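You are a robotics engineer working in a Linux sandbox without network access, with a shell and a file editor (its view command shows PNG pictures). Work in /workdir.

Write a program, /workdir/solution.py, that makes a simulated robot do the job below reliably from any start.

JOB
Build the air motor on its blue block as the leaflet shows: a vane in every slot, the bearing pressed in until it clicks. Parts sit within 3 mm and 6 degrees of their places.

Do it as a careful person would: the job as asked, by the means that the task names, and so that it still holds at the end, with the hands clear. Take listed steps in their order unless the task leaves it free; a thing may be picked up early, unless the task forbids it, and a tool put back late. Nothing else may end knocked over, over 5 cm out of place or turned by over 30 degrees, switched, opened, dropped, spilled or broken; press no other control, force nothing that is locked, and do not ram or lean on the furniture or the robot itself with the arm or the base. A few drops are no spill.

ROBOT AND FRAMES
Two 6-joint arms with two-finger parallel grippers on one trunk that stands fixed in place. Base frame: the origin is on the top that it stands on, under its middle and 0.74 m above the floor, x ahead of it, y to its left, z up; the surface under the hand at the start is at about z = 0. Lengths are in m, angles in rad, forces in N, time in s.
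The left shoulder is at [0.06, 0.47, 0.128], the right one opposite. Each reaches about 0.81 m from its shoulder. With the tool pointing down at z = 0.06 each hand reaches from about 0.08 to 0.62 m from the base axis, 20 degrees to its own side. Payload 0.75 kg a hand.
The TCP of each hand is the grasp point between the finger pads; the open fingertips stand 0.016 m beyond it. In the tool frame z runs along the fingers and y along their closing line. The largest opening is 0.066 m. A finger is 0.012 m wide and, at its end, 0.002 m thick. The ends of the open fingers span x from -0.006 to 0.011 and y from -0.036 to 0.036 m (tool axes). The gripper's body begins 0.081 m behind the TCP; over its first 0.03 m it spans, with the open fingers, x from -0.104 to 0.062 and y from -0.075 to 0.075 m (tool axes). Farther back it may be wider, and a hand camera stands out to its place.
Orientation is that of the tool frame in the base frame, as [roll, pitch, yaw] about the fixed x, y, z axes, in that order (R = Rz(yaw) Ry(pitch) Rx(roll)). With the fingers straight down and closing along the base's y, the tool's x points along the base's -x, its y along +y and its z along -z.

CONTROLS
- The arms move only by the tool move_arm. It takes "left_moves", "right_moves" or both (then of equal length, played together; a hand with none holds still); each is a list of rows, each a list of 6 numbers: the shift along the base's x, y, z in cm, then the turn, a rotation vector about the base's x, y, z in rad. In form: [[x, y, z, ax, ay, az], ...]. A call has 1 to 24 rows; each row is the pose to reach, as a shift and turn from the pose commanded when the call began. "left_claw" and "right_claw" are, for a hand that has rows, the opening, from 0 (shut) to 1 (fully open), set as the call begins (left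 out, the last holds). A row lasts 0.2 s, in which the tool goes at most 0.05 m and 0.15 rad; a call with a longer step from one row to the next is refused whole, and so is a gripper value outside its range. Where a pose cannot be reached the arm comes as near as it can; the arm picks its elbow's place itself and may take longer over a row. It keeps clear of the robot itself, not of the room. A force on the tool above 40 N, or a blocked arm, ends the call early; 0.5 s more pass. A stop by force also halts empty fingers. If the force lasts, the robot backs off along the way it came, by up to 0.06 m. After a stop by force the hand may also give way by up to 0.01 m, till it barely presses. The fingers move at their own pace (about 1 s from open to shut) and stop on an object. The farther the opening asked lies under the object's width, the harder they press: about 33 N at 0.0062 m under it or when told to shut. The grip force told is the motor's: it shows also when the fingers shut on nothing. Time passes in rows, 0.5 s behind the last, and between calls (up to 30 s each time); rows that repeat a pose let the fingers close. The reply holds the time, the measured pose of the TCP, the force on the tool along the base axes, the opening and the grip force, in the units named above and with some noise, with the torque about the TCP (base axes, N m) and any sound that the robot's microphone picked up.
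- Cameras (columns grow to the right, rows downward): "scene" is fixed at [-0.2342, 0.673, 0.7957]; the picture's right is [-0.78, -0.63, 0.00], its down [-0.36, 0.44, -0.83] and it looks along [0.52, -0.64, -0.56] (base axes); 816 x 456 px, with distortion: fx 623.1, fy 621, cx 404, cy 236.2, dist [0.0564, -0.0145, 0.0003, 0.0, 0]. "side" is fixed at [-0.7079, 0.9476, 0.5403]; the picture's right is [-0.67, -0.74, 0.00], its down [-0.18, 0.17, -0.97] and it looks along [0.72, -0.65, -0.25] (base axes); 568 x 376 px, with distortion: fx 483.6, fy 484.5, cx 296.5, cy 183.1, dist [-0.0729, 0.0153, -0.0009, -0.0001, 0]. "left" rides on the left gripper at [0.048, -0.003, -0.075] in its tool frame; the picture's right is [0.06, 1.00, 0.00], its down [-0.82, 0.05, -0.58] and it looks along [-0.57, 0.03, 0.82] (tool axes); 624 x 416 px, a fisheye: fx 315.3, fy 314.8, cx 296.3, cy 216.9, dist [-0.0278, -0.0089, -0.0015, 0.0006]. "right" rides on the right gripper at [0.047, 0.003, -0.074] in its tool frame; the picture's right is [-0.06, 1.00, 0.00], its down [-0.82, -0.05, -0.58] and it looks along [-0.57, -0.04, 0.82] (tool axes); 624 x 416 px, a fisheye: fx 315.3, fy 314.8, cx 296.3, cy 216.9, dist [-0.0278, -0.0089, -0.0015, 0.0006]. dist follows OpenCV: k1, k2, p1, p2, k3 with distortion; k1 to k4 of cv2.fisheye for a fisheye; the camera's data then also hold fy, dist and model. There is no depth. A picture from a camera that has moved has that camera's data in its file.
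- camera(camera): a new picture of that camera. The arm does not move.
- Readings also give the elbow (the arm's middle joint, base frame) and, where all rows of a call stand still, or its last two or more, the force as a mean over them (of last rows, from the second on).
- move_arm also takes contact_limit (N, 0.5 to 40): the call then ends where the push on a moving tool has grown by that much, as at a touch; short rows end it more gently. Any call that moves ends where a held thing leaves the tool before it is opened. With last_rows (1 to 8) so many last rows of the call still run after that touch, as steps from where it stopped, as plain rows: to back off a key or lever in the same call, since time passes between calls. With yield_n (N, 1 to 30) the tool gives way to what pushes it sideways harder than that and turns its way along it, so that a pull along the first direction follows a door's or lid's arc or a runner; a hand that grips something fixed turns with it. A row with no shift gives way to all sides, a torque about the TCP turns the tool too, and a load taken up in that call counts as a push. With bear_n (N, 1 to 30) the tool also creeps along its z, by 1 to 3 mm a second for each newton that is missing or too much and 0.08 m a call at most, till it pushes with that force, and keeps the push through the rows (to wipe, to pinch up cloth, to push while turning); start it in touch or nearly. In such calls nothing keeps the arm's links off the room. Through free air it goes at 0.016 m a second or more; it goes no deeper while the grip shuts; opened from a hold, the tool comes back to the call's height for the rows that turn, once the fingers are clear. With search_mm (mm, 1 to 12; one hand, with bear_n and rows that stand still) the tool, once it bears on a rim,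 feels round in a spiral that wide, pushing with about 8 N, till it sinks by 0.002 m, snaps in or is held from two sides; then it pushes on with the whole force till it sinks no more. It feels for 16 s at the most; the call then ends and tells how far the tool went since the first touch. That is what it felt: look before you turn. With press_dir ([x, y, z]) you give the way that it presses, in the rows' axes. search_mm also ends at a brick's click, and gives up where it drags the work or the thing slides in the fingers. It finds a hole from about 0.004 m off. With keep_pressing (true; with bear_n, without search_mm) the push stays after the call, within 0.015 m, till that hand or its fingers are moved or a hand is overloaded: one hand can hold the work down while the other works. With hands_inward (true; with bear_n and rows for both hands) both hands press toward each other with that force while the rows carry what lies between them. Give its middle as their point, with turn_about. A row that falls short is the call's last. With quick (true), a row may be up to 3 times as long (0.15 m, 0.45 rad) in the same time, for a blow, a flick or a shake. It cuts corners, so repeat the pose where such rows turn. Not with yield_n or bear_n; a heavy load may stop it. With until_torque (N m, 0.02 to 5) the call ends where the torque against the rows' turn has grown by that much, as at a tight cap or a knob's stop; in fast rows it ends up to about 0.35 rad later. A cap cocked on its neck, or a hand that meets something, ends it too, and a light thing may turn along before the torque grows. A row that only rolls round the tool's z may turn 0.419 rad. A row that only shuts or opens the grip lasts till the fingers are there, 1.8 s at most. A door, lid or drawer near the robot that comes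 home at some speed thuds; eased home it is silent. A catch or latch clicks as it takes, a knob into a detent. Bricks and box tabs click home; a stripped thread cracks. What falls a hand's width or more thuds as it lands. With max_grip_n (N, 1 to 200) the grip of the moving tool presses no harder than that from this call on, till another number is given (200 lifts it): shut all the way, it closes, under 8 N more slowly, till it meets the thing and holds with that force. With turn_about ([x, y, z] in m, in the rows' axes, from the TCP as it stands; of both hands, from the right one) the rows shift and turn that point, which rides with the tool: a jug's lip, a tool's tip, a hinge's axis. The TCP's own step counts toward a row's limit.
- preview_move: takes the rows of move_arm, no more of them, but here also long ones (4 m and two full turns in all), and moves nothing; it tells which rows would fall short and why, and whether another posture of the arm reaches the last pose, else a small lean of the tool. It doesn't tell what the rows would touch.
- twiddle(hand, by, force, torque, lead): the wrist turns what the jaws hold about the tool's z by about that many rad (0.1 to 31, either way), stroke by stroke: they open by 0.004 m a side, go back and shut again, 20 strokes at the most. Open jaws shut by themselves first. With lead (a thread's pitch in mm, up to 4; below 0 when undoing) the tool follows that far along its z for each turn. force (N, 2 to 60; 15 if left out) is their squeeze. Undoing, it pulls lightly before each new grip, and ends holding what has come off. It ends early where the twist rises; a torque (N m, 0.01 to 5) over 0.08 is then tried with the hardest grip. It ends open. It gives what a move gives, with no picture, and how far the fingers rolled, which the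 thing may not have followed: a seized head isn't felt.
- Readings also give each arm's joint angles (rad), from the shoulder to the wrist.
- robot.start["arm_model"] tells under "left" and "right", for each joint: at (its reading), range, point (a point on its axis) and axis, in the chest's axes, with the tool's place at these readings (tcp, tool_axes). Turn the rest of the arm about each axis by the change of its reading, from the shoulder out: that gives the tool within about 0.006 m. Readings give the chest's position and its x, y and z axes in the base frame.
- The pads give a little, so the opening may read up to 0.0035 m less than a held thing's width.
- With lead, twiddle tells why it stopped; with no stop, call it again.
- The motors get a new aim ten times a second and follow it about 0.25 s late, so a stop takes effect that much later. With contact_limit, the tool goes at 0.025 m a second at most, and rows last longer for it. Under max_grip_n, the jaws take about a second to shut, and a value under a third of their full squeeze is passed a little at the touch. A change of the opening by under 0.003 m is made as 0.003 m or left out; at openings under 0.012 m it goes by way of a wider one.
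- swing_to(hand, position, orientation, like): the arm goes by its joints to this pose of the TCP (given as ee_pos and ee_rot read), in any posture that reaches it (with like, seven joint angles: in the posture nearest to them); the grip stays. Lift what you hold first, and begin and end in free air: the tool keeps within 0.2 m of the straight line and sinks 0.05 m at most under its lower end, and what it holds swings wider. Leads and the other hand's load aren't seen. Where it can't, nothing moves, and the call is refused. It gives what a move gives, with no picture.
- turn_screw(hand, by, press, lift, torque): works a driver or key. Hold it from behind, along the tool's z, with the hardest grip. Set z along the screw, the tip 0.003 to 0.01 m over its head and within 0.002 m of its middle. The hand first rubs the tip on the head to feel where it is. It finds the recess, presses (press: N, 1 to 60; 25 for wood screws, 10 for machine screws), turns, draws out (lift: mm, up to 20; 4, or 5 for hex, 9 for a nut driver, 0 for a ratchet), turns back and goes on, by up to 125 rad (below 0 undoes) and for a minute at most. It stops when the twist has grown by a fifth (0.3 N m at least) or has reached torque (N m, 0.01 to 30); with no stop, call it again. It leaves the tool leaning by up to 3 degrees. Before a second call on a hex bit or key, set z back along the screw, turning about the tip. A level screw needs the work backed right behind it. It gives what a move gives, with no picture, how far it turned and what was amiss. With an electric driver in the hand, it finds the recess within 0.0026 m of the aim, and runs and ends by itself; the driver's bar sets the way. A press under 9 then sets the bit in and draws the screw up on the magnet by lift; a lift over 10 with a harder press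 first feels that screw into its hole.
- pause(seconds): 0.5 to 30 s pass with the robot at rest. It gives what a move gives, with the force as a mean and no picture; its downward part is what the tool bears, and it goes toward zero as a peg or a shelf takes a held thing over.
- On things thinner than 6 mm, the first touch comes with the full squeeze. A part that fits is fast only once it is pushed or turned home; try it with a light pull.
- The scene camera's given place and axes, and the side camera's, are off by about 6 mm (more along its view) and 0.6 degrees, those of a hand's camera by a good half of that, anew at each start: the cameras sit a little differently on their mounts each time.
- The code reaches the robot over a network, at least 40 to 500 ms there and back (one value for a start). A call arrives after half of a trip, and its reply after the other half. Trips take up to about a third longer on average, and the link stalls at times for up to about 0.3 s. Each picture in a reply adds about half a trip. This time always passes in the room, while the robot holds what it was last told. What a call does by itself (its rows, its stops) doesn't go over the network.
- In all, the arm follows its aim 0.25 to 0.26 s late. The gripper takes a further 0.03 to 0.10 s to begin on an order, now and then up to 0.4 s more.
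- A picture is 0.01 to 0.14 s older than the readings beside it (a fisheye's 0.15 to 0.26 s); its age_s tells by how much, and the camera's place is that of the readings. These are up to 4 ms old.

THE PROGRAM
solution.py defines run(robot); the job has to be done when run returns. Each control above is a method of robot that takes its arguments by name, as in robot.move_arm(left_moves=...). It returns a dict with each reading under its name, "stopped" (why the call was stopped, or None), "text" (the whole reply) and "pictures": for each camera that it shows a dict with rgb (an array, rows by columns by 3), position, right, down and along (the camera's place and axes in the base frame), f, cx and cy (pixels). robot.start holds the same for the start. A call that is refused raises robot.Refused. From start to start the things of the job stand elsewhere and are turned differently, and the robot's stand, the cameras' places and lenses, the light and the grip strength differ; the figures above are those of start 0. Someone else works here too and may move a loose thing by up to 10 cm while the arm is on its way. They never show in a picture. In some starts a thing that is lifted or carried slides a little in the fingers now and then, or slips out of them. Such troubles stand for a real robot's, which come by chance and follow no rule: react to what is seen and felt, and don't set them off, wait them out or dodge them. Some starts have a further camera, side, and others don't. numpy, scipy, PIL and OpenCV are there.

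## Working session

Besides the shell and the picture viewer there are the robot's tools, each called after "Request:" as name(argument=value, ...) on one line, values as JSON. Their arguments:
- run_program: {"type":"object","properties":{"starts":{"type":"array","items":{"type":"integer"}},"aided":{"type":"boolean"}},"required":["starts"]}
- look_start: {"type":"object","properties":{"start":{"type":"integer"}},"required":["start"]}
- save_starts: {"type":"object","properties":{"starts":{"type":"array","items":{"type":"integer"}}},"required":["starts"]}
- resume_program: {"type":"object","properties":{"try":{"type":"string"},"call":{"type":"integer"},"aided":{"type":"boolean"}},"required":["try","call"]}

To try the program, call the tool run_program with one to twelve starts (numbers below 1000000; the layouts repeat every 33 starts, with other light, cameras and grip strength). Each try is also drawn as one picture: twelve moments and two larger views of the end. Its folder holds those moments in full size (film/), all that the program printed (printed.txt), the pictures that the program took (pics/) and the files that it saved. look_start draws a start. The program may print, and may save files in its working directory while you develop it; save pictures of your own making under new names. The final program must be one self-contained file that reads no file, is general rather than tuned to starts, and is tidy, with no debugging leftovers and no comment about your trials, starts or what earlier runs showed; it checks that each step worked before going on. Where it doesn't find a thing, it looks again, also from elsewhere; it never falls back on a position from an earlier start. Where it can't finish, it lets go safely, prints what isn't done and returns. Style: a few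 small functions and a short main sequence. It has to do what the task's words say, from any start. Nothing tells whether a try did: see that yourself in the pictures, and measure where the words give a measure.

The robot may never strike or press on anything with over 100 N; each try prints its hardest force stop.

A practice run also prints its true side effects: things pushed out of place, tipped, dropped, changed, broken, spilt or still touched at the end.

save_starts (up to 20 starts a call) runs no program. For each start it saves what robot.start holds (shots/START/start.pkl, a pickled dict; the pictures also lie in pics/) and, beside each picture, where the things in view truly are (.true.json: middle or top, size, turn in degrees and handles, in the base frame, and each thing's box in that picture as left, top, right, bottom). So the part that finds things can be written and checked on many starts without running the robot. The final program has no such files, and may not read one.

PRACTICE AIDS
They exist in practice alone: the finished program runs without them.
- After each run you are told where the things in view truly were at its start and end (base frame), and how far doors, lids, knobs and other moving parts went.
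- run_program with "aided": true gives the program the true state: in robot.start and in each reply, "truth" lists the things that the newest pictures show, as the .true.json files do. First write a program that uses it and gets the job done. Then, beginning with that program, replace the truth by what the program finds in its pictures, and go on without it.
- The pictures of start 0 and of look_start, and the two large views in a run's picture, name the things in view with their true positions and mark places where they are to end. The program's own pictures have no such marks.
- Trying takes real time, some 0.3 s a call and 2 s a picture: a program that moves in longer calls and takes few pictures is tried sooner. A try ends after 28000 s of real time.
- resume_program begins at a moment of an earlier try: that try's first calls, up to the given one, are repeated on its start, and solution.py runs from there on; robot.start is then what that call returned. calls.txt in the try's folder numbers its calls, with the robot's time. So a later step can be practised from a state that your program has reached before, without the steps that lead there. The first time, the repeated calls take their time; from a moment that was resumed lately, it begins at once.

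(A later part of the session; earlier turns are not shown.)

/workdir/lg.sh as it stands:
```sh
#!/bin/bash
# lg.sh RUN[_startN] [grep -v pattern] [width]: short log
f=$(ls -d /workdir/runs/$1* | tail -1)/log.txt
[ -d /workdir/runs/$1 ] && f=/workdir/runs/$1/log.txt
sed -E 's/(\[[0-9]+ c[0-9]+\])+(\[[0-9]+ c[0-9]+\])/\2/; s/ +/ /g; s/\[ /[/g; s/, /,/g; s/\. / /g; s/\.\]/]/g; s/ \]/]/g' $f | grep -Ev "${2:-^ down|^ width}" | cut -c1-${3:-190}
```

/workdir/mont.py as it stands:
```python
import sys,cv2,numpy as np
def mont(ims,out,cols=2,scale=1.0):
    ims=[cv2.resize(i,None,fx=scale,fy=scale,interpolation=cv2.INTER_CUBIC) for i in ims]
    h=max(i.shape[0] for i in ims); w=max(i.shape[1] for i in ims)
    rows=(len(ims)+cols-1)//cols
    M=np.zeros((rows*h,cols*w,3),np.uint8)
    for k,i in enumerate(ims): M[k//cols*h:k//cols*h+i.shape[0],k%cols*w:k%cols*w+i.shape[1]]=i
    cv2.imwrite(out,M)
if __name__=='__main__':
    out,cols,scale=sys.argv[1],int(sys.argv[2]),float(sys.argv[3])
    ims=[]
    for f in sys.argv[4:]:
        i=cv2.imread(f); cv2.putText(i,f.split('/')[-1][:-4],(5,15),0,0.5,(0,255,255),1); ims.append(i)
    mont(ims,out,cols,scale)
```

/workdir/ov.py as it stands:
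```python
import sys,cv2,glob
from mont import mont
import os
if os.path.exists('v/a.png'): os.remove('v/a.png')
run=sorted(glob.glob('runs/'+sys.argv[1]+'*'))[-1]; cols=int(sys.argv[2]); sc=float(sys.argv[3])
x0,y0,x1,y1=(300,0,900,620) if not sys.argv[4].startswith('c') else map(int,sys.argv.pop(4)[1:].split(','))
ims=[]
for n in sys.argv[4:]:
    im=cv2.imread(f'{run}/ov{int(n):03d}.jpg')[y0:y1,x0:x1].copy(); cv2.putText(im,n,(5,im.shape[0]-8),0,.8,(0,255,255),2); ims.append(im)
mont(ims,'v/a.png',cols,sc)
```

```bash
cd /workdir; stat -c '%w %y %n' runs/040_start2/log.txt runs/041_start19/log.txt runs/04[01]*/calls.txt; ./lg.sh 040_start2 '^ down|calibrate|spot|^seek|overview|width|truth' 200 | grep -n '' | sed -n '10,130p'
```

```text
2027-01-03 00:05:33.015393207 +0000 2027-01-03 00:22:43.631436676 +0000 runs/040_start2/log.txt
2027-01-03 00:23:22.211438303 +0000 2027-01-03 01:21:39.083585796 +0000 runs/041_start19/log.txt
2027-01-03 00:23:02.963437492 +0000 1970-01-01 00:00:00.000000000 +0000 runs/040_start2/calls.txt
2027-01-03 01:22:27.067587820 +0000 1970-01-01 00:00:00.000000000 +0000 runs/041_start19/calls.txt
10:plan pin right 3.15 lean 0.75 [1.19 0.81 1.1 0.14 0.49 -0.23] [1.07 0.52 1.55 -0.76 1.32 1.99]
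11:[25 c91] settle pin [0.4 -2 -4 18.5 15.1] [(74,73),(45,41)]
12:[26 c93] settle pin [1.9 2.4 -4.1 3 -3.9] [(76,72),(45,44)]
13:[27 c95] settle pin [-2.5 -1.5 2.6 4.1 8.8] [(72,72),(45,45)]
14:[28 c97] settle pin [0.5 -2.4 -1.8 5.2 -5.9] [(76,75),(45,44)]
15:[29 c99] settle pin [-0.5 1.2 2.8 2.4 5.3] [(72,72),(45,44)]
16:[30 c102] round [1.48 1.05 -3.3 25.06 -0.92] [(50,42),(45,40)]
17:[31 c105] held 50 49 [0.35 -0.06 0.35 8.33 0.36] true [-4 2 1] tilt 0
18:[32 c108] peek pin 50 48 [0.1 -0.04 0.11 4.77 0.81] true [0 -0 -1] tilt 2 
19:[33 c110] settle pin [-2.5 2 10 5.9 9.4] [(135,94),(50,47)]
20:[34 c112] settle pin [0.9 0 -0.9 7.8 -2.3] [(130,96),(50,46)]
21:[35 c114] settle pin [1.6 0.1 -0.3 2.7 2.3] [(133,97),(50,46)]
22:[36 c116] settle pin [-0.7 -0.3 -0.2 1.8 -1] [(133,95),(50,49)]
23:[37 c118] lower pin 8.5 [0.4 -0.4 2 5.9 1.6] 3.4 [(122,85),(41,39)] true [-0 -2 -3] tilt 1
24: push [0.55 -0.42 10.51 5.95 1.57] [1.2,2.9,7.2] pin [0 24 61] -176/1
25:[38 c120] push [0.37 -0.66 10.2 4.84 4.68] [-4.9,-3.7,8.7] pin [0 24 61] -176/1
26:[39 c122] push [0.38 -0.64 10.19 6.24 3.06] [-2.8,0.8,10.3] pin [0 24 61] -176/1
27:[40 c124] push [0.24 -0.53 9.03 9.25 0.98] [-1.2,4.7,11.1] pin [0 24 59] -176/1
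28:[41 c126] push [0.14 -0.81 7.86 3.8 -5.85] [-12.0,-12.7,7.7] pin [0 24 58] -176/1
29:[42 c128] push [-0.24 -0.47 5.55 4.06 3.12] [-0.5,10.7,14.1] pin [1 24 56] -175/2
30:[43 c130] push [-0.31 -0.41 5.28 5.37 4.83] [-1.4,10.1,15.9] pin [1 24 56] -175/2
31:[44 c132] push [-0.28 -0.31 4.97 6.99 1.82] [-5.5,0.2,13.4] pin [1 24 55] -175/2
32:[45 c134] push [-0.32 -0.34 4.38 7.59 2.46] [-4.0,1.6,15.6] pin [1 24 55] -175/2
33:[46 c136] push [-0.62 -0.45 3.26 9.52 -4.97] [-13.0,-14.7,13.7] pin [1 24 54] -175/3
34:[47 c138] push [-0.27 -0.88 0.41 7.42 2.95] [-4.5,-0.9,16.7] pin [1 24 51] -175/3
35:[49 c144] placed pin [-0.12 0.14 -0.35 18.87 0.01] [(60,47),(19,19)] ['pin [1 24 51] -175/3',[]]
36:CHECKPOINT s4 call 144
37:STEP set_cylinder
38:plan cylinder right 1.97 lean 0.45 [1.46 0.67 1.24 -0.28 0.85 0.6] [0.58 0.21 1.89 0.48 0.78 -1.18]
39:[52 c154] settle cylinder [1 0.9 7.3 14.3 1] [(128,103)]
40:[53 c156] settle cylinder [1.1 -0.4 -0.6 3.9 -4.3] [(134,105)]
41:[54 c159] round [-0.28 -0.34 -1.11 8.82 2.9] [(128,90)]
42: slides cylinder [0.7,0.53,0.57,0.14,0.53,0.57]
43:[55 c162] held 114 73 [0.08 0.3 0.2 4.79 -22.9] true [-4 1 0] tilt 2
44: slides cylinder [0.74,0.53,0.53,0.18,0.44,0.54]
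45:[56 c164] peek cylinder 115 78 [-0.04 -0.22 0.15 16.52 15.59] true [-1 -2 -2] tilt 1 (45,45,array([1.88,24.1 ,86.81]))
46:[57 c166] settle cylinder [2.2 -0.3 10.2 2.3 2.3] [(64,63),(0,0),(115,77)]
47:[58 c168] settle cylinder [-2.2 -0.1 -0.1 3.6 -4.2] [(64,63),(0,0),(115,73)]
48:[59 c170] settle cylinder [-0.1 0.7 -0.1 3.4 -0.5] [(62,60),(0,0),(115,75)]
49:[60 c172] settle cylinder [1.1 1.7 1.2 2 -1.2] [(66,62),(0,0),(115,75)]
50:[61 c174] settle cylinder [-1 -1.2 -0.1 3.4 1.7] [(62,61),(0,0),(115,73)]
51:[62 c176] settle cylinder [1 1.1 -0.1 0.5 -3.3] [(62,61),(0,0),(115,78)]
52:[63 c178] settle cylinder [-0.3 -0.4 -1 1.5 4.7] [(64,63),(0,0),(115,73)]
53:[64 c180] lower cylinder 53.0 [-0.1 0.1 1.4 0.8 3.4] 1.2 [(61,61),(0,0),(115,72)] true [-1 -1 -1] tilt 0
54:[65 c182] wide [('block',60,60),('pin',0,0),('cylinder',115,22)]
55:[66 c182] lower cylinder 46.0 [0.9 3.9 5 82.4 6] 3.4 [(66,65),(0,0),(115,70)] true [-1 -2 -2] tilt 7
56:[67 c184] wide [('block',64,62),('pin',0,0),('cylinder',115,23)]
57:[68 c184] lower cylinder 37.0 [2.8 5.8 7.8 114.5 -23.8] 0.8 [(70,67),(0,0),(115,63)] true [-2 -3 -1] tilt 12
58:[69 c186] wide [('block',52,49),('pin',0,0),('cylinder',116,19)]
59:[70 c186]lost sight [('block',52,50),('pin',0,0),('cylinder',114,26)]
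60:TROUBLE set_cylinder the cylinder cannot be seen
61:CHECKPOINT views226 call 226
62:CHECKPOINT views265 call 265
63:TROUBLE set_cylinder the block cannot be found
64:CHECKPOINT views305 call 305
65:CHECKPOINT views345 call 345
66:TROUBLE set_cylinder the block cannot be found
67:CHECKPOINT views386 call 386
68:CHECKPOINT views426 call 426
69:TROUBLE set_cylinder the block cannot be found
70:Stopped,as the block cannot be found Not done: set cylinder,set rotor,set vane,set vane,set vane,set vane,set vane,set vane,tuck vanes in,set plate,set bearing,press bearing
71:STOPPED stopped in row 2 (right hand): the force on the tool changed by as much as was asked; the commanded pose now lies on the row's line,as far along as the tool got
72:MOVED motor cylinder [0.374,-0.062,0.029] 18.0 -> [0.382,-0.059,0.029] 18.0 90
73:END 443 1031 cam 200 move 794 cpu 38 ['pin [0 26 50] -167/4',[]]
```

```bash
cd /workdir; ./lg.sh 041_start19 '^ down|calibrate|spot|^seek|overview|width|truth|settle|slides|round|CHECKPOINT|lower|peek|held' 170 | grep -n '' | sed -n '4,125p'
```

```text
4:STEP set_pin
5:plan pin left 0.99 lean 0.15 [-1.17 -0.19 2.45 -0.07 0.75 0.2] [-0.84 0.64 1.16 0.12 1.37 -1.68]
6: push [0.34 0.14 8.73 2.6 3.67] [1.7,-2.4,4.7] pin [1 25 62] -150/1
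7:[33 c112] push [0.36 0 8.33 2.21 -3.69] [-1.4,1.2,6.8] pin [0 25 61] -150/1
8:[34 c114] push [0.49 -0.08 7.48 5.27 -1.37] [-9.4,9.5,5.3] pin [0 25 61] -150/1
9:[35 c116] push [0.53 -0.02 7.37 4.22 1.53] [-4.8,3.8,8.2] pin [0 25 61] -150/0
10:[36 c118] push [0.56 -0.14 7.32 4.68 3.13] [-3.3,3.9,10.9] pin [0 25 60] -150/0
11:[37 c120] push [0.32 0.1 4.97 1.72 -3.9] [-3.4,4.3,8.0] pin [0 25 58] -150/0
12:[38 c122] push [0.52 -0 3.24 4.24 5.72] [-8.8,11.2,8.9] pin [0 25 57] -149/0
13:[39 c124] push [0.49 -0 3.19 3.7 5.87] [-6.7,7.2,10.2] pin [0 25 56] -149/0
14:[40 c126] push [0.38 -0.22 3.15 7.68 -9.24] [-1.0,0.7,14.7] pin [0 26 56] -150/1
15:[41 c128] push [0.44 -0.2 2.43 8.59 3.93] [2.3,-0.4,17.0] pin [0 26 56] -149/1
16:[42 c130] push [0.4 -0.08 0.12 0.86 -2.54] [-1.5,3.0,16.9] pin [0 25 53] -150/0
17:[44 c136] placed pin [-0.15 -0.2 0.4 6.89 -0] [(132,121),(45,35)] ['pin [0 25 53] -150/0',[]]
18:STEP set_cylinder
19:plan cylinder right 4.22 lean 0.75 [0.54 0.07 2.4 1.43 0.5 -1.98] [1.01 0.81 0.99 0.05 0.61 -0.03]
20:[66 c184] placed cylinder [0.34 -0.21 -1.18 0.63 12.04] [(32,32),(15,15),(113,79)] ['cyl [1 1 53] 2/0','pin [0 25 53] -149/1',[]]
21:STEP set_rotor
22:plan rotor left 1.16 lean 0.15 [-0.95 0.17 1.86 -0.11 0.99 0.43] [-0.74 0.44 1.37 -0.08 1.2 0.3]
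23: AGAIN
24: AGAIN
25: AGAIN
26:[114 c289] wide [('block',68,65),('pin',0,0),('cylinder',74,48),('rotor',64,23)]
27:[116 c291] wide [('block',66,64),('pin',0,0),('cylinder',76,27),('rotor',63,21)]
28: AGAIN
29:[130 c320] placed rotor [-0 0.47 0.89 0.31 28.3] [(66,61),(15,14),(109,72),(92,65)] ['cyl [0 1 53] 0/0','pin [0 26 53] -149/1','rot [0 1 61] -58/0',[]]
30:STEP set_vane
31: slot costs [2.47 inf 2.09 inf 2.26 inf 3.75 inf inf inf inf inf] [0,1,2,3,4,5,6,7,8,9,10,11]
32:plan vane left 2.1 lean 0.45 [-1.24 0.61 1.31 -0.51 1.22 1.63] [-0.69 0.22 1.74 -0.24 0.77 0.43]
33:[143 c356] ends [-5.5 16.1 -5.5 -5.5 -5.5 -5.5] [(52,14.4,0)]
34:STEP set_vane
35: slot costs [3 4.96 2.59 4.31 2.66 4.39 4.2 4.65 6.25 5.1 5.34 5.32] [0,1,4,5,6,7,8,9,10,11]
36:plan vane left 2.83 lean 0.3 [-1.29 0.76 1.01 -0.34 1.35 1.48] [-0.87 0.37 1.48 0.23 1.13 -1.01]
37:[155 c390] ends [-5.5 14.1 14.9 -5.5 -5.5 -5.5] [(52,14.4,0),(52,17.0,0)]
38:STEP set_vane
39: slot costs [5.36 inf 5.05 inf 5.02 inf 4.94 4.6 inf inf inf inf] [0,1,6,7,8,9,10,11]
40:plan vane right 4.6 lean 0.9 [1.72 0.16 2.31 -1.26 0.93 2.3] [1 0.65 1.23 0.19 0.38 -0.2]
41:[168 c424] ends [-5.5 -5.5 15.7 12.9 -5.5 -5.5] [(52,14.4,0),(52,15.7,0),(52,17.0,0)]
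42:STEP set_vane
43: slot costs [inf inf inf inf inf inf 4.86 4.54 inf inf inf inf] [0,1,8,9,10,11]
44:plan rotor left 1.7 lean 0.15 [-0.76 0.44 1.37 -0.03 1.19 -0.02] [-0.71 0.49 1.29 -0.17 1.31 1.14]
45: turned -1.08 [0.21 1.23 0.28 23.67 9.26] [-7.6,7.7,-2.8]
46:[172 c441] rotor yaw 2.1 ['cyl [1 1 53] 0/0','pin [0 26 53] -149/1','rot [0 1 61] -117/0',[(52,14.8,0),(52,15.0,0),(52,16.6,0)]]
47: slot costs [inf inf inf inf inf inf inf inf 4.9 4.58 inf inf] [0,1,8,9,10,11]
48:plan vane right 4.57 lean 0.75 [1.61 0.03 2.39 -1.12 0.79 2.08] [1 0.72 1.03 0.1 0.66 -0.11]
49:[184 c472] ends [-5.5 -5.5 17.3 14.9 12.9 -5.5] [(52,14.8,0),(52,15.0,0),(52,15.2,0),(52,16.6,0)]
50:STEP set_vane
51: slot costs [inf inf inf inf inf inf inf inf 4.87 4.52 inf inf] [0,1,10,11]
52:plan rotor left 1.66 lean 0.15 [-0.76 0.44 1.37 -0.03 1.19 -0.03] [-0.71 0.49 1.29 -0.17 1.31 1.14]
53: turned -1.09 [-0.96 0.33 0.19 22.09 6.81] [-12.2,10.2,-6.0]
54:[188 c489] rotor yaw 0.5 ['cyl [1 1 53] 0/0','pin [0 26 53] -149/1','rot [0 1 61] -180/0',[(52,15.0,0),(52,15.3,0),(52,16.0,0),(52,18.4,0)]]
55: slot costs [inf inf inf inf inf inf inf inf inf inf 4.95 4.6] [0,1,10,11]
56:plan vane right 4.6 lean 0.75 [1.55 -0.06 2.51 -1.17 0.75 2.09] [1.01 0.72 1.04 0.06 0.65 -0.05]
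57:[200 c520] ends [-5.5 15.3 -5.5 14.5 13.7 13.7] [(52,15.0,0),(52,15.3,0),(52,16.0,0),(52,16.1,0),(52,18.4,0)]
58:STEP set_vane
59: slot costs [inf inf inf inf inf inf inf inf inf inf 4.99 4.55] [0,1]
60:plan rotor left 1.62 lean 0.15 [-0.75 0.44 1.38 -0.04 1.19 0] [-0.7 0.49 1.29 -0.17 1.31 1.14]
61: turned -1.05 [-0.06 -1.31 0.35 24.12 4.33] [-13.1,10.6,-5.0]
62:[204 c537] rotor yaw 1.6 ['cyl [1 1 53] 0/0','pin [0 26 53] -149/1','rot [0 0 61] 122/0',[(52,15.3,0),(52,15.3,0),(52,16.0,0),(52,16.1,0),(52,17.0,0)]]
63: slot costs [5.23 4.79 inf inf inf inf inf inf inf inf inf inf] [0,1]
64:plan vane right 4.79 lean 0.75 [1.48 -0.15 2.61 -1.22 0.7 2.09] [1 0.72 1.03 0.08 0.66 -0.08]
65:[217 c571] ends [14.1 -5.5 15.3 -5.5 14.1 15.3] [(52,15.3,0),(52,15.3,0),(52,16.0,0),(52,16.1,0),(52,17.0,0),(52,17.0,0)]
66:STEP tuck_vanes_in
67:[219 c577] ends [15.3 14.5 15.7 17.3 15.3 16.5] [(52,15.3,0),(52,15.3,0),(52,16.0,0),(52,16.1,0),(52,17.0,0),(52,17.0,0)]
68:[220 c579] ends [15.3 14.5 15.3 16.5 15.7 16.5] [(52,15.3,0),(52,15.3,0),(52,16.0,0),(52,16.1,0),(52,17.0,0),(52,17.0,0)]
69:[221 c581] ends [15.3 11.3 15.3 16.5 15.3 15.3] [(52,15.3,0),(52,15.3,0),(52,16.0,0),(52,16.1,0),(52,17.0,0),(52,17.0,0)]
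70:plan rotor left 1.59 lean 0.15 [-0.75 0.44 1.37 -0.03 1.19 -0.01] [-0.7 0.49 1.29 -0.17 1.31 1.15]
71: turned -1.07 [-0.01 -0.14 0.29 19.74 6.56] [-11.2,8.3,-4.6]
72:[225 c595] rotor yaw 2.6 ['cyl [1 1 53] 0/0','pin [0 26 53] -149/1','rot [0 0 61] 63/0',[(52,15.3,0),(52,15.7,0),(52,15.7,0),(52,16.0,0),(52,16.6,0),(52,17.0,0)]]
73:[226 c596] ends [15.7 -5.5 14.1 15.7 16.5 16.9] [(52,15.3,0),(52,15.7,0),(52,15.7,0),(52,16.0,0),(52,16.6,0),(52,17.0,0)]
74:[227 c599] ends [15.7 14.9 14.9 16.1 14.9 16.9] [(52,15.3,0),(52,15.7,0),(52,15.7,0),(52,16.0,0),(52,16.6,0),(52,17.0,0)]
75:[228 c601] ends [16.1 13.7 12.9 15.3 14.1 16.5] [(52,15.3,0),(52,15.7,0),(52,15.7,0),(52,16.0,0),(52,16.6,0),(52,17.0,0)]
76:plan rotor left 1.59 lean 0.15 [-0.75 0.44 1.37 -0.03 1.19 -0.03] [-0.7 0.49 1.29 -0.17 1.31 1.15]
77: turned -1.09 [0.8 -0.63 0.53 22.05 11.38] [-12.1,10.3,-4.1]
78:[232 c615] rotor yaw 0.4 ['cyl [1 1 53] 0/0','pin [0 26 53] -150/1','rot [0 0 61] 0/0',[(52,16.0,0),(52,16.0,0),(52,16.1,0),(52,16.1,0),(52,16.6,0),(52,18.4,0)]]
79:[233 c616] ends [16.5 14.9 -5.5 14.1 14.9 17.3] [(52,16.0,0),(52,16.0,0),(52,16.1,0),(52,16.1,0),(52,16.6,0),(52,18.4,0)]
80:[234 c619] ends [16.9 15.3 15.3 14.9 14.9 16.1] [(52,16.0,0),(52,16.0,0),(52,16.1,0),(52,16.1,0),(52,16.6,0),(52,18.4,0)]
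81:[235 c621] ends [16.9 15.7 13.3 14.1 15.7 17.3] [(52,16.0,0),(52,16.0,0),(52,16.1,0),(52,16.1,0),(52,16.6,0),(52,18.4,0)]
82:plan rotor left 1.57 lean 0.15 [-0.75 0.44 1.37 -0.04 1.19 0.01] [-0.7 0.49 1.29 -0.18 1.31 1.15]
83: turned -1.05 [1.36 0.31 0.43 22.31 2.08] [-11.1,9.8,-3.4]
84:[239 c635] rotor yaw 1.1 ['cyl [1 1 53] 0/0','pin [0 26 53] -150/1','rot [0 0 61] -58/0',[(52,15.7,0),(52,16.0,0),(52,16.0,0),(52,16.1,0),(52,16.6,0),(52,18.4,0)]]
85:[240 c636] ends [16.9 14.9 15.3 -5.5 14.1 14.9] [(52,15.7,0),(52,16.0,0),(52,16.0,0),(52,16.1,0),(52,16.6,0),(52,18.4,0)]
86:[241 c639] ends [17.3 16.5 16.1 14.9 14.9 14.5] [(52,15.7,0),(52,16.0,0),(52,16.0,0),(52,16.1,0),(52,16.6,0),(52,18.4,0)]
87:[242 c641] ends [16.9 16.9 15.7 14.5 14.1 14.5] [(52,15.7,0),(52,16.0,0),(52,16.0,0),(52,16.1,0),(52,16.6,0),(52,18.4,0)]
88:plan rotor left 1.58 lean 0.15 [-0.75 0.44 1.37 -0.04 1.19 -0] [-0.7 0.49 1.29 -0.18 1.31 1.15]
89: turned -1.07 [0.81 0.61 0.5 20.27 6.05] [-12.7,10.4,-4.5]
90:[246 c655] rotor yaw 0.9 ['cyl [1 1 53] 0/0','pin [0 26 53] -150/1','rot [0 0 61] -119/0',[(52,15.0,0),(52,15.3,0),(52,15.7,0),(52,16.0,0),(52,16.1,0),(52,17.5,0)]]
91:[247 c656] ends [15.3 14.9 16.1 15.3 -5.5 13.3] [(52,15.0,0),(52,15.3,0),(52,15.7,0),(52,16.0,0),(52,16.1,0),(52,17.5,0)]
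92:[248 c659] ends [14.9 15.3 16.1 15.3 14.9 14.9] [(52,15.0,0),(52,15.3,0),(52,15.7,0),(52,16.0,0),(52,16.1,0),(52,17.5,0)]
93:[249 c661] ends [15.3 15.7 16.1 14.1 14.9 12.9] [(52,15.0,0),(52,15.3,0),(52,15.7,0),(52,16.0,0),(52,16.1,0),(52,17.5,0)]
94:plan rotor left 1.58 lean 0.15 [-0.75 0.44 1.37 -0.04 1.19 0] [-0.7 0.49 1.28 -0.18 1.31 1.15]
95: turned -1.06 [-0.42 0.38 0.31 19.69 7.21] [-11.8,10.4,-3.7]
96:[253 c675] rotor yaw 0.2 ['cyl [1 1 53] 0/0','pin [0 26 53] -150/1','rot [0 0 61] -180/0',[(52,15.3,0),(52,16.0,0),(52,16.0,0),(52,16.1,0),(52,16.1,0),(52,17.5,0)]]
97:[254 c676] ends [14.1 13.3 15.3 15.3 14.5 -5.5] [(52,15.3,0),(52,16.0,0),(52,16.0,0),(52,16.1,0),(52,16.1,0),(52,17.5,0)]
98:[255 c679] ends [14.9 15.3 15.7 15.3 16.1 15.3] [(52,15.3,0),(52,16.0,0),(52,16.0,0),(52,16.1,0),(52,16.1,0),(52,17.5,0)]
99:[256 c681] ends [14.5 13.7 16.1 14.5 14.9 14.5] [(52,15.3,0),(52,16.0,0),(52,16.0,0),(52,16.1,0),(52,16.1,0),(52,17.5,0)]
100:plan rotor left 1.58 lean 0.15 [-0.75 0.44 1.37 -0.04 1.19 0.01] [-0.7 0.49 1.29 -0.18 1.31 1.15]
101: turned -1.05 [-0.89 -0.46 0.1 22.69 5.11] [-12.0,10.6,-3.7]
102:[260 c695] rotor yaw 2.6 ['cyl [1 1 53] 0/0','pin [0 26 53] -150/1','rot [0 0 61] 122/0',[(52,15.3,0),(52,15.7,0),(52,15.7,0),(52,15.8,0),(52,16.0,0),(52,17.0,0)]]
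103:[261 c696] ends [-5.5 11.3 14.9 16.5 16.1 15.7] [(52,15.3,0),(52,15.7,0),(52,15.7,0),(52,15.8,0),(52,16.0,0),(52,17.0,0)]
104:[262 c699] ends [14.9 14.5 15.3 16.1 16.1 15.3] [(52,15.3,0),(52,15.7,0),(52,15.7,0),(52,15.8,0),(52,16.0,0),(52,17.0,0)]
105:[263 c701] ends [14.9 13.7 15.7 16.1 15.3 16.1] [(52,15.3,0),(52,15.7,0),(52,15.7,0),(52,15.8,0),(52,16.0,0),(52,17.0,0)]
106:plan rotor left 1.59 lean 0.15 [-0.75 0.44 1.37 -0.03 1.19 -0.03] [-0.7 0.49 1.29 -0.18 1.31 1.15]
107: turned -1.09 [0.12 -0.87 0.31 21.5 3.96] [-11.8,9.3,-4.3]
108:[267 c715] rotor yaw 2.6 ['cyl [1 1 53] 0/0','pin [0 26 53] -150/1','rot [0 0 61] 63/0',[(52,15.3,0),(52,15.7,0),(52,16.0,0),(52,16.6,0),(52,17.0,0),(52,17.0,0)]]
109:[268 c716] ends [14.1 -5.5 14.5 14.5 16.9 16.5] [(52,15.3,0),(52,15.7,0),(52,16.0,0),(52,16.6,0),(52,17.0,0),(52,17.0,0)]
110:[269 c719] ends [16.1 14.5 14.9 15.3 15.7 16.1] [(52,15.3,0),(52,15.7,0),(52,16.0,0),(52,16.6,0),(52,17.0,0),(52,17.0,0)]
111:[270 c721] ends [16.1 13.7 13.7 14.5 17.3 16.5] [(52,15.3,0),(52,15.7,0),(52,16.0,0),(52,16.6,0),(52,17.0,0),(52,17.0,0)]
112:plan rotor left 1.59 lean 0.15 [-0.75 0.44 1.37 -0.03 1.19 -0.03] [-0.7 0.49 1.29 -0.18 1.31 1.15]
113: turned -1.09 [0.72 -0.63 0.51 20.15 6.6] [-11.4,9.5,-5.2]
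114:[274 c735] rotor yaw 0.2 ['cyl [1 1 53] 0/0','pin [0 26 53] -150/1','rot [0 0 61] 0/0',[(52,16.0,0),(52,16.0,0),(52,16.1,0),(52,16.1,0),(52,16.1,0),(52,17.5,0)]]
115:TROUBLE tuck_vanes_in a vane sticks out
116:[276 c744] ends [16.5 15.3 15.3 14.5 15.7 17.3] [(52,16.0,0),(52,16.0,0),(52,16.1,0),(52,16.1,0),(52,16.1,0),(52,17.5,0)]
117:[277 c746] ends [16.9 15.7 15.3 14.5 15.7 16.9] [(52,16.0,0),(52,16.0,0),(52,16.1,0),(52,16.1,0),(52,16.1,0),(52,17.5,0)]
118:[278 c748] ends [16.5 14.9 14.9 14.1 14.9 16.5] [(52,16.0,0),(52,16.0,0),(52,16.1,0),(52,16.1,0),(52,16.1,0),(52,17.5,0)]
119:plan rotor left 1.58 lean 0.15 [-0.75 0.44 1.37 -0.04 1.19 0.01] [-0.7 0.49 1.29 -0.18 1.31 1.15]
120: turned -1.05 [0.88 0.01 0.37 17.71 8.14] [-13.3,9.5,-4.3]
121:[282 c762] rotor yaw 0.6 ['cyl [1 1 53] 0/0','pin [0 26 53] -150/1','rot [0 0 61] -58/0',[(52,16.0,0),(52,16.0,0),(52,16.1,0),(52,16.1,0),(52,16.1,0),(52,17.0,0)]]
122:[283 c763] ends [16.5 15.3 15.3 -5.5 14.5 15.3] [(52,16.0,0),(52,16.0,0),(52,16.1,0),(52,16.1,0),(52,16.1,0),(52,17.0,0)]
123:[284 c766] ends [16.1 16.1 15.7 15.3 14.9 15.7] [(52,16.0,0),(52,16.0,0),(52,16.1,0),(52,16.1,0),(52,16.1,0),(52,17.0,0)]
124:[285 c768] ends [16.5 15.3 14.5 14.1 12.9 15.3] [(52,16.0,0),(52,16.0,0),(52,16.1,0),(52,16.1,0),(52,16.1,0),(52,17.0,0)]
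125:plan rotor left 1.59 lean 0.15 [-0.75 0.44 1.37 -0.04 1.19 0.01] [-0.7 0.49 1.28 -0.18 1.31 1.15]
```

```bash
cd /workdir; ./lg.sh 041_start19 '^ down|calibrate|spot|^seek|overview|width|truth|slides|round|CHECKPOINT' 150 | sed -n '/STEP set_cyl/,/STEP set_vane/p' | cut -c1-150 | sed -E 's/\[\(.*\)\]//' | head -95
```

```text
STEP set_cylinder
plan cylinder right 4.22 lean 0.75 [0.54 0.07 2.4 1.43 0.5 -1.98] [1.01 0.81 0.99 0.05 0.61 -0.03]
[47 c142] settle cylinder [4.2 1.8 10.6 25.8 22.9] 
[48 c144] settle cylinder [1.1 1.9 -1.8 2.7 8.7] 
[49 c146] settle cylinder [0.6 0.3 0.1 5.2 2.2] 
[51 c152] held 120 76 [-0.48 -0.35 0.07 6.51 -10.37] true [-2 -1 1] tilt 1
[52 c154] peek cylinder 121 79 [0.03 -0.06 -0.06 2.44 -25.33] true [-1 -1 -2] tilt 2 (45,45,array([-0.69,25.16,87.61]))
[53 c156] settle cylinder [0 -0.8 6.8 4.7 -6.3] 
[54 c158] settle cylinder [0.5 -0.6 -4.1 4.1 4.7] 
[55 c160] settle cylinder [-0.5 0.9 -3.9 8.3 -3.1] 
[56 c162] settle cylinder [0.1 0.3 -3.5 4 -0.4] 
[57 c164] lower cylinder 53.0 [0.4 -0.6 1.8 1.6 -2.3] 2.1  true [-0 -2 -0] tilt 0
[58 c166] lower cylinder 46.0 [0.4 -0.5 3.8 4.4 -2.4] 1.2  true [-1 -2 -0] tilt 0
[59 c168] lower cylinder 37.0 [0.5 -0 4.5 9 -2.9] 0.9  true [-0 -2 -0] tilt 1
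[60 c170] lower cylinder 27.0 [1 0.1 1.8 4.9 7.6] 1.2  true [-1 -2 -0] tilt 0
[61 c172] lower cylinder 17.0 [1.2 -0.6 1.3 4.2 9] 0.8  true [-0 -2 0] tilt 0
[62 c174] lower cylinder 8.0 [1.1 -0.2 1.3 4 5.6] 0.7  true [-1 -1 0] tilt 0
[63 c176] lower cylinder 2.0 [0.8 -0.4 0 3.8 3.1] 1.6  true [-1 -1 0] tilt 0
[64 c178] lower cylinder -3.0 [-0.3 -2 2.7 11.3 -6.4] 0.5  true [-1 -2 1] tilt 1
[66 c184] placed cylinder [0.34 -0.21 -1.18 0.63 12.04]  ['cyl [1 1 53] 2/0','pin [0 25 53] -149/1',[]]
STEP set_rotor
plan rotor left 1.16 lean 0.15 [-0.95 0.17 1.86 -0.11 0.99 0.43] [-0.74 0.44 1.37 -0.08 1.2 0.3]
[68 c192] settle rotor [1.2 0.4 9.1 7.5 17.5] 
[69 c194] settle rotor [0.3 0.1 -0.1 2.9 -0.3] 
[71 c200] held 88 71 [0.61 0.38 -0.27 9.45 5.02] true [-0 -3 0] tilt 1
[72 c202] peek rotor 89 72 [0.12 0.14 2.58 24.26 -1.63] true [1 -2 -5] tilt 0 
[73 c204] settle rotor [-1 0 9.2 3.6 -0.9] 
[74 c206] settle rotor [0.6 -0.3 -0.6 3.2 0.7] 
[75 c208] lower rotor 49.0 [0.7 -0.1 0.5 1 -1.2] 0.0  true [1 -2 -4] tilt 1
[76 c210] lower rotor 41.0 [0.9 0.4 1.2 0.7 -2.6] -0.2  true [0 -2 -4] tilt 1
[77 c212] lower rotor 31.0 [1 0.2 1.4 2.6 -3.7] 0.4  true [1 -2 -4] tilt 1
[78 c214] lower rotor 21.0 [0.9 0.3 0.5 2.8 -2.5] 0.1  true [1 -2 -4] tilt 1
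[79 c216] lower rotor 14.0 [0.8 0.4 -0.2 0.8 3.2] -0.9  true [1 -2 -4] tilt 1
[80 c218] lower rotor 8.0 [0.8 -0.1 1.2 2.2 3.9] 1.0  true [1 -1 -4] tilt 1
[81 c220] lower rotor 2.0 [0.8 -0.2 0.9 2.4 5.1] 4.0  true [1 -1 -4] tilt 2
[82 c222] lower rotor -3.0 [0.6 -0.6 5.9 7.9 2.3] 14.2  true [1 -1 -4] tilt 2
 AGAIN
[83 c225] peek rotor 89 74 [0.38 1.51 0.01 21.19 3.56] true [1 -2 -4] tilt 3 
[84 c227] settle rotor [-0.8 0.6 13.1 5 1.4] 
[85 c229] settle rotor [0.8 0.4 0.8 1.7 -0] 
[86 c231] lower rotor 49.0 [0.9 0.1 2 2.8 -0] 0.5  true [1 -2 -4] tilt 1
[87 c233] lower rotor 41.0 [0.8 -0.4 0.2 3.8 0.5] 0.5  true [0 -2 -4] tilt 1
[88 c235] lower rotor 31.0 [0.9 -0.7 0.1 4.2 -0.4] 0.6  true [1 -2 -4] tilt 1
[89 c237] lower rotor 21.0 [1.2 0.1 -0.2 3 -0.5] 0.2  true [1 -2 -4] tilt 1
[90 c239] lower rotor 14.0 [1.2 0.1 0 2.9 0] 0.4  true [1 -2 -4] tilt 1
[91 c241] lower rotor 8.0 [0.6 0.3 -0.4 1.3 1] 0.4  true [1 -2 -4] tilt 1
[92 c243] lower rotor 2.0 [0.7 0.2 1 1.7 0.3] 5.2  true [1 -2 -4] tilt 2
[93 c245] lower rotor -3.0 [0.2 -1.3 6.1 6.3 0.8] 12.6  true [-0 -1 -4] tilt 2
 AGAIN
[94 c248] peek rotor 90 71 [0.54 1.46 0 20.95 3.53] true [1 -2 -5] tilt 3 
[95 c250] settle rotor [-0.8 0.3 12.4 6.3 3.8] 
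[96 c252] settle rotor [-0.2 0.2 1.6 3.6 -6.6] 
[97 c254] lower rotor 49.0 [0.3 0.2 0.2 5.6 -6.7] 0.1  true [1 -2 -4] tilt 1
[98 c256] lower rotor 41.0 [0.3 0.3 -1.1 3.1 -3.7] -0.2  true [0 -2 -4] tilt 1
[99 c258] lower rotor 31.0 [0.2 -0.5 0.8 4 -1.8] 0.2  true [1 -2 -4] tilt 1
[100 c260] lower rotor 21.0 [0.5 0.1 0.3 4.7 -0.9] 0.1  true [0 -2 -4] tilt 1
[101 c262] lower rotor 14.0 [0.6 0.2 -0.3 4.8 -2] 1.4  true [0 -2 -4] tilt 1
[102 c264] lower rotor 8.0 [0.2 0.4 -0.5 3.9 -3.1] 0.8  true [0 -2 -3] tilt 1
[103 c266] lower rotor 2.0 [0.3 0.5 0.8 3.1 -3.5] -0.5  true [1 -2 -4] tilt 1
[104 c268] lower rotor -3.0 [-0.3 -0.8 5.9 6.4 -3] 14.1  true [1 -1 -4] tilt 2
 AGAIN
[105 c271] peek rotor 94 80 [0.58 0.68 -1.81 9.03 49.12] true [1 -2 -5] tilt 2 
[106 c273] settle rotor [-0 0.1 11.6 5.1 4.2] 
[107 c275] settle rotor [1.1 -0.3 0.7 4.7 -7.2] 
[108 c277] lower rotor 49.0 [1.3 0.1 1.8 1.2 1.2] 0.5  true [1 -2 -4] tilt 1
[109 c279] lower rotor 41.0 [1.3 -0.6 1.8 2.5 1.6] 0.7  true [1 -2 -5] tilt 1
[110 c281] lower rotor 31.0 [1.6 -0.1 0.4 3.8 3] 0.5  true [1 -2 -4] tilt 1
[111 c283] lower rotor 21.0 [1.8 -0.3 0.4 3.7 3.4] -0.1  true [1 -2 -4] tilt 1
[112 c285] lower rotor 14.0 [1.2 0.4 0.2 3 2] 1.4  true [1 -2 -4] tilt 1
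[113 c287] lower rotor 8.0 [0.9 0.6 -0.4 4.8 -4.7] 0.5  true [1 -1 -5] tilt 2
[114 c289] wide 
[115 c289] lower rotor 2.0 [1.1 2.2 2 25.1 22.3] 5.6  true [1 -2 -5] tilt 2
[116 c291] wide 
[117 c291] lower rotor -3.0 [0.3 2.5 6.6 44.4 33.9] 6.3  true [1 -2 -4] tilt 3
 AGAIN
[118 c294] peek rotor 97 75 [1.57 -1.02 -2.58 39.2 14.98] true [0 -2 -2] tilt 2 
[119 c296] settle rotor [0.4 -0.4 12.3 2.5 4] 
[120 c298] settle rotor [-0.2 0.2 0.4 2.3 -0.8] 
[121 c300] lower rotor 49.0 [-1.6 0.9 -1.9 5.5 -4.6] -1.5  true [0 -1 -2] tilt 1
[122 c302] lower rotor 41.0 [-0.9 0.3 1.5 6.4 -4] -0.9  true [0 -2 -1] tilt 1
[123 c304] lower rotor 31.0 [-0.3 0.6 1.4 5.8 -6.3] -1.3  true [0 -1 -1] tilt 1
[124 c306] lower rotor 21.0 [0.1 0.3 -0.2 4.7 2.2] -0.6  true [1 -1 -2] tilt 1
[125 c308] lower rotor 14.0 [0.3 -0.8 0.4 3.4 1.2] 0.1  true [1 -2 -1] tilt 1
[126 c310] lower rotor 8.0 [0.1 1 -0.3 5.8 3.1] -1.5  true [0 -2 -2] tilt 0
[127 c312] lower rotor 2.0 [-0 0.5 0.3 3.8 2.5] -0.5  true [-0 -2 -1] tilt 0
[128 c314] lower rotor -3.0 [-1.4 -1.6 3.5 7.6 -5] 10.7  true [0 -0 -1] tilt 1
[130 c320] placed rotor [-0 0.47 0.89 0.31 28.3]  ['cyl [0 1 53] 0/0','pin [0 26 53] -149/1','rot [0 1 61] -58/0',[]
STEP set_vane
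```

```bash
cd /workdir; ./lg.sh 040_start2 '^ down|calibrate|overview|width|truth' 150 | sed -n '/cannot be seen/,/cannot be found/p' | head -30; python ov.py 040_start2 3 0.45 c0,0,1248,832 56 64 66 70 71 74
```

```text
TROUBLE set_cylinder the cylinder cannot be seen
[71 c190] spot block 0.5 130 63 [-4.49 -4.66] true-off [-4 -4] 90
[72 c190] spot block 0.14 151 12 [-34 2] true-off [-33 3] -6
[73 c190] spot block 0.13 116 14 [-7 26] true-off [-6 27] 78
[74 c192] spot block 0.55 138 65 [-4.73 -4.97] true-off [-4 -4] -90
[75 c192] spot block 0.28 168 22 [-79 23] true-off [-78 24] -16
[76 c192] spot block 0.21 168 28 [-82 53] true-off [-81 54] 30
[77 c194] spot block 0.57 132 111 [0.24 -3.17] true-off [1 -3] 0
[78 c196] spot block 0.48 119 52 [-5.15 -1.86] true-off [-4 -5] -90
[79 c196] spot block 0.09 89 7 [19 -20] true-off [20 -23] -6
[80 c196] spot block -0.01 147 13 [-20 -20] true-off [-19 -23] 64
CHECKPOINT views226 call 226
seek block [(76,5),(72,4),(60,28),(29,447),(28,86)]
[81 c228] spot block 0.49 101 61 [-1.39 2.85] true-off [1 -2] -84
[82 c228] spot block 0.11 149 13 [-25 -22] true-off [-23 -27] -113
[83 c228] spot block 0.1 55 18 [23 23] true-off [25 18] -92
[84 c230] spot block 0.38 105 41 [2 23] true-off [-1 -5] 92
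[85 c230] spot block 0.11 140 10 [-25 8] true-off [-28 -20] 67
[86 c230] spot block 0.07 125 17 [-1 -25] true-off [-4 -53] 1
[87 c232] spot block 0.2 110 17 [-22 11] true-off [-421 213] -33
[88 c232] spot block 0.12 132 30 [23 -25] true-off [-376 177] -30
[89 c232] spot block 0.07 94 14 [8 8] true-off [-391 210] 16
[90 c235] spot block 0.26 101 27 [-1 -1] true-off [82 -24] -95
[91 c235] spot block 0.08 63 13 [20 23] true-off [103 0] -164
[92 c235] spot block 0.05 145 15 [-22 -25] true-off [61 -48] -33
CHECKPOINT views265 call 265
seek block [(61,16),(46,11),(44,4),(30,34),(28,445)]
[93 c268] spot block 0.47 113 38 [-4 14] true-off [-4 -2] -88
[94 c268] spot block 0.12 143 25 [-10 -16] true-off [-10 -32] -99
[95 c268] spot block 0.12 85 8 [20 -7] true-off [20 -23] -3
```

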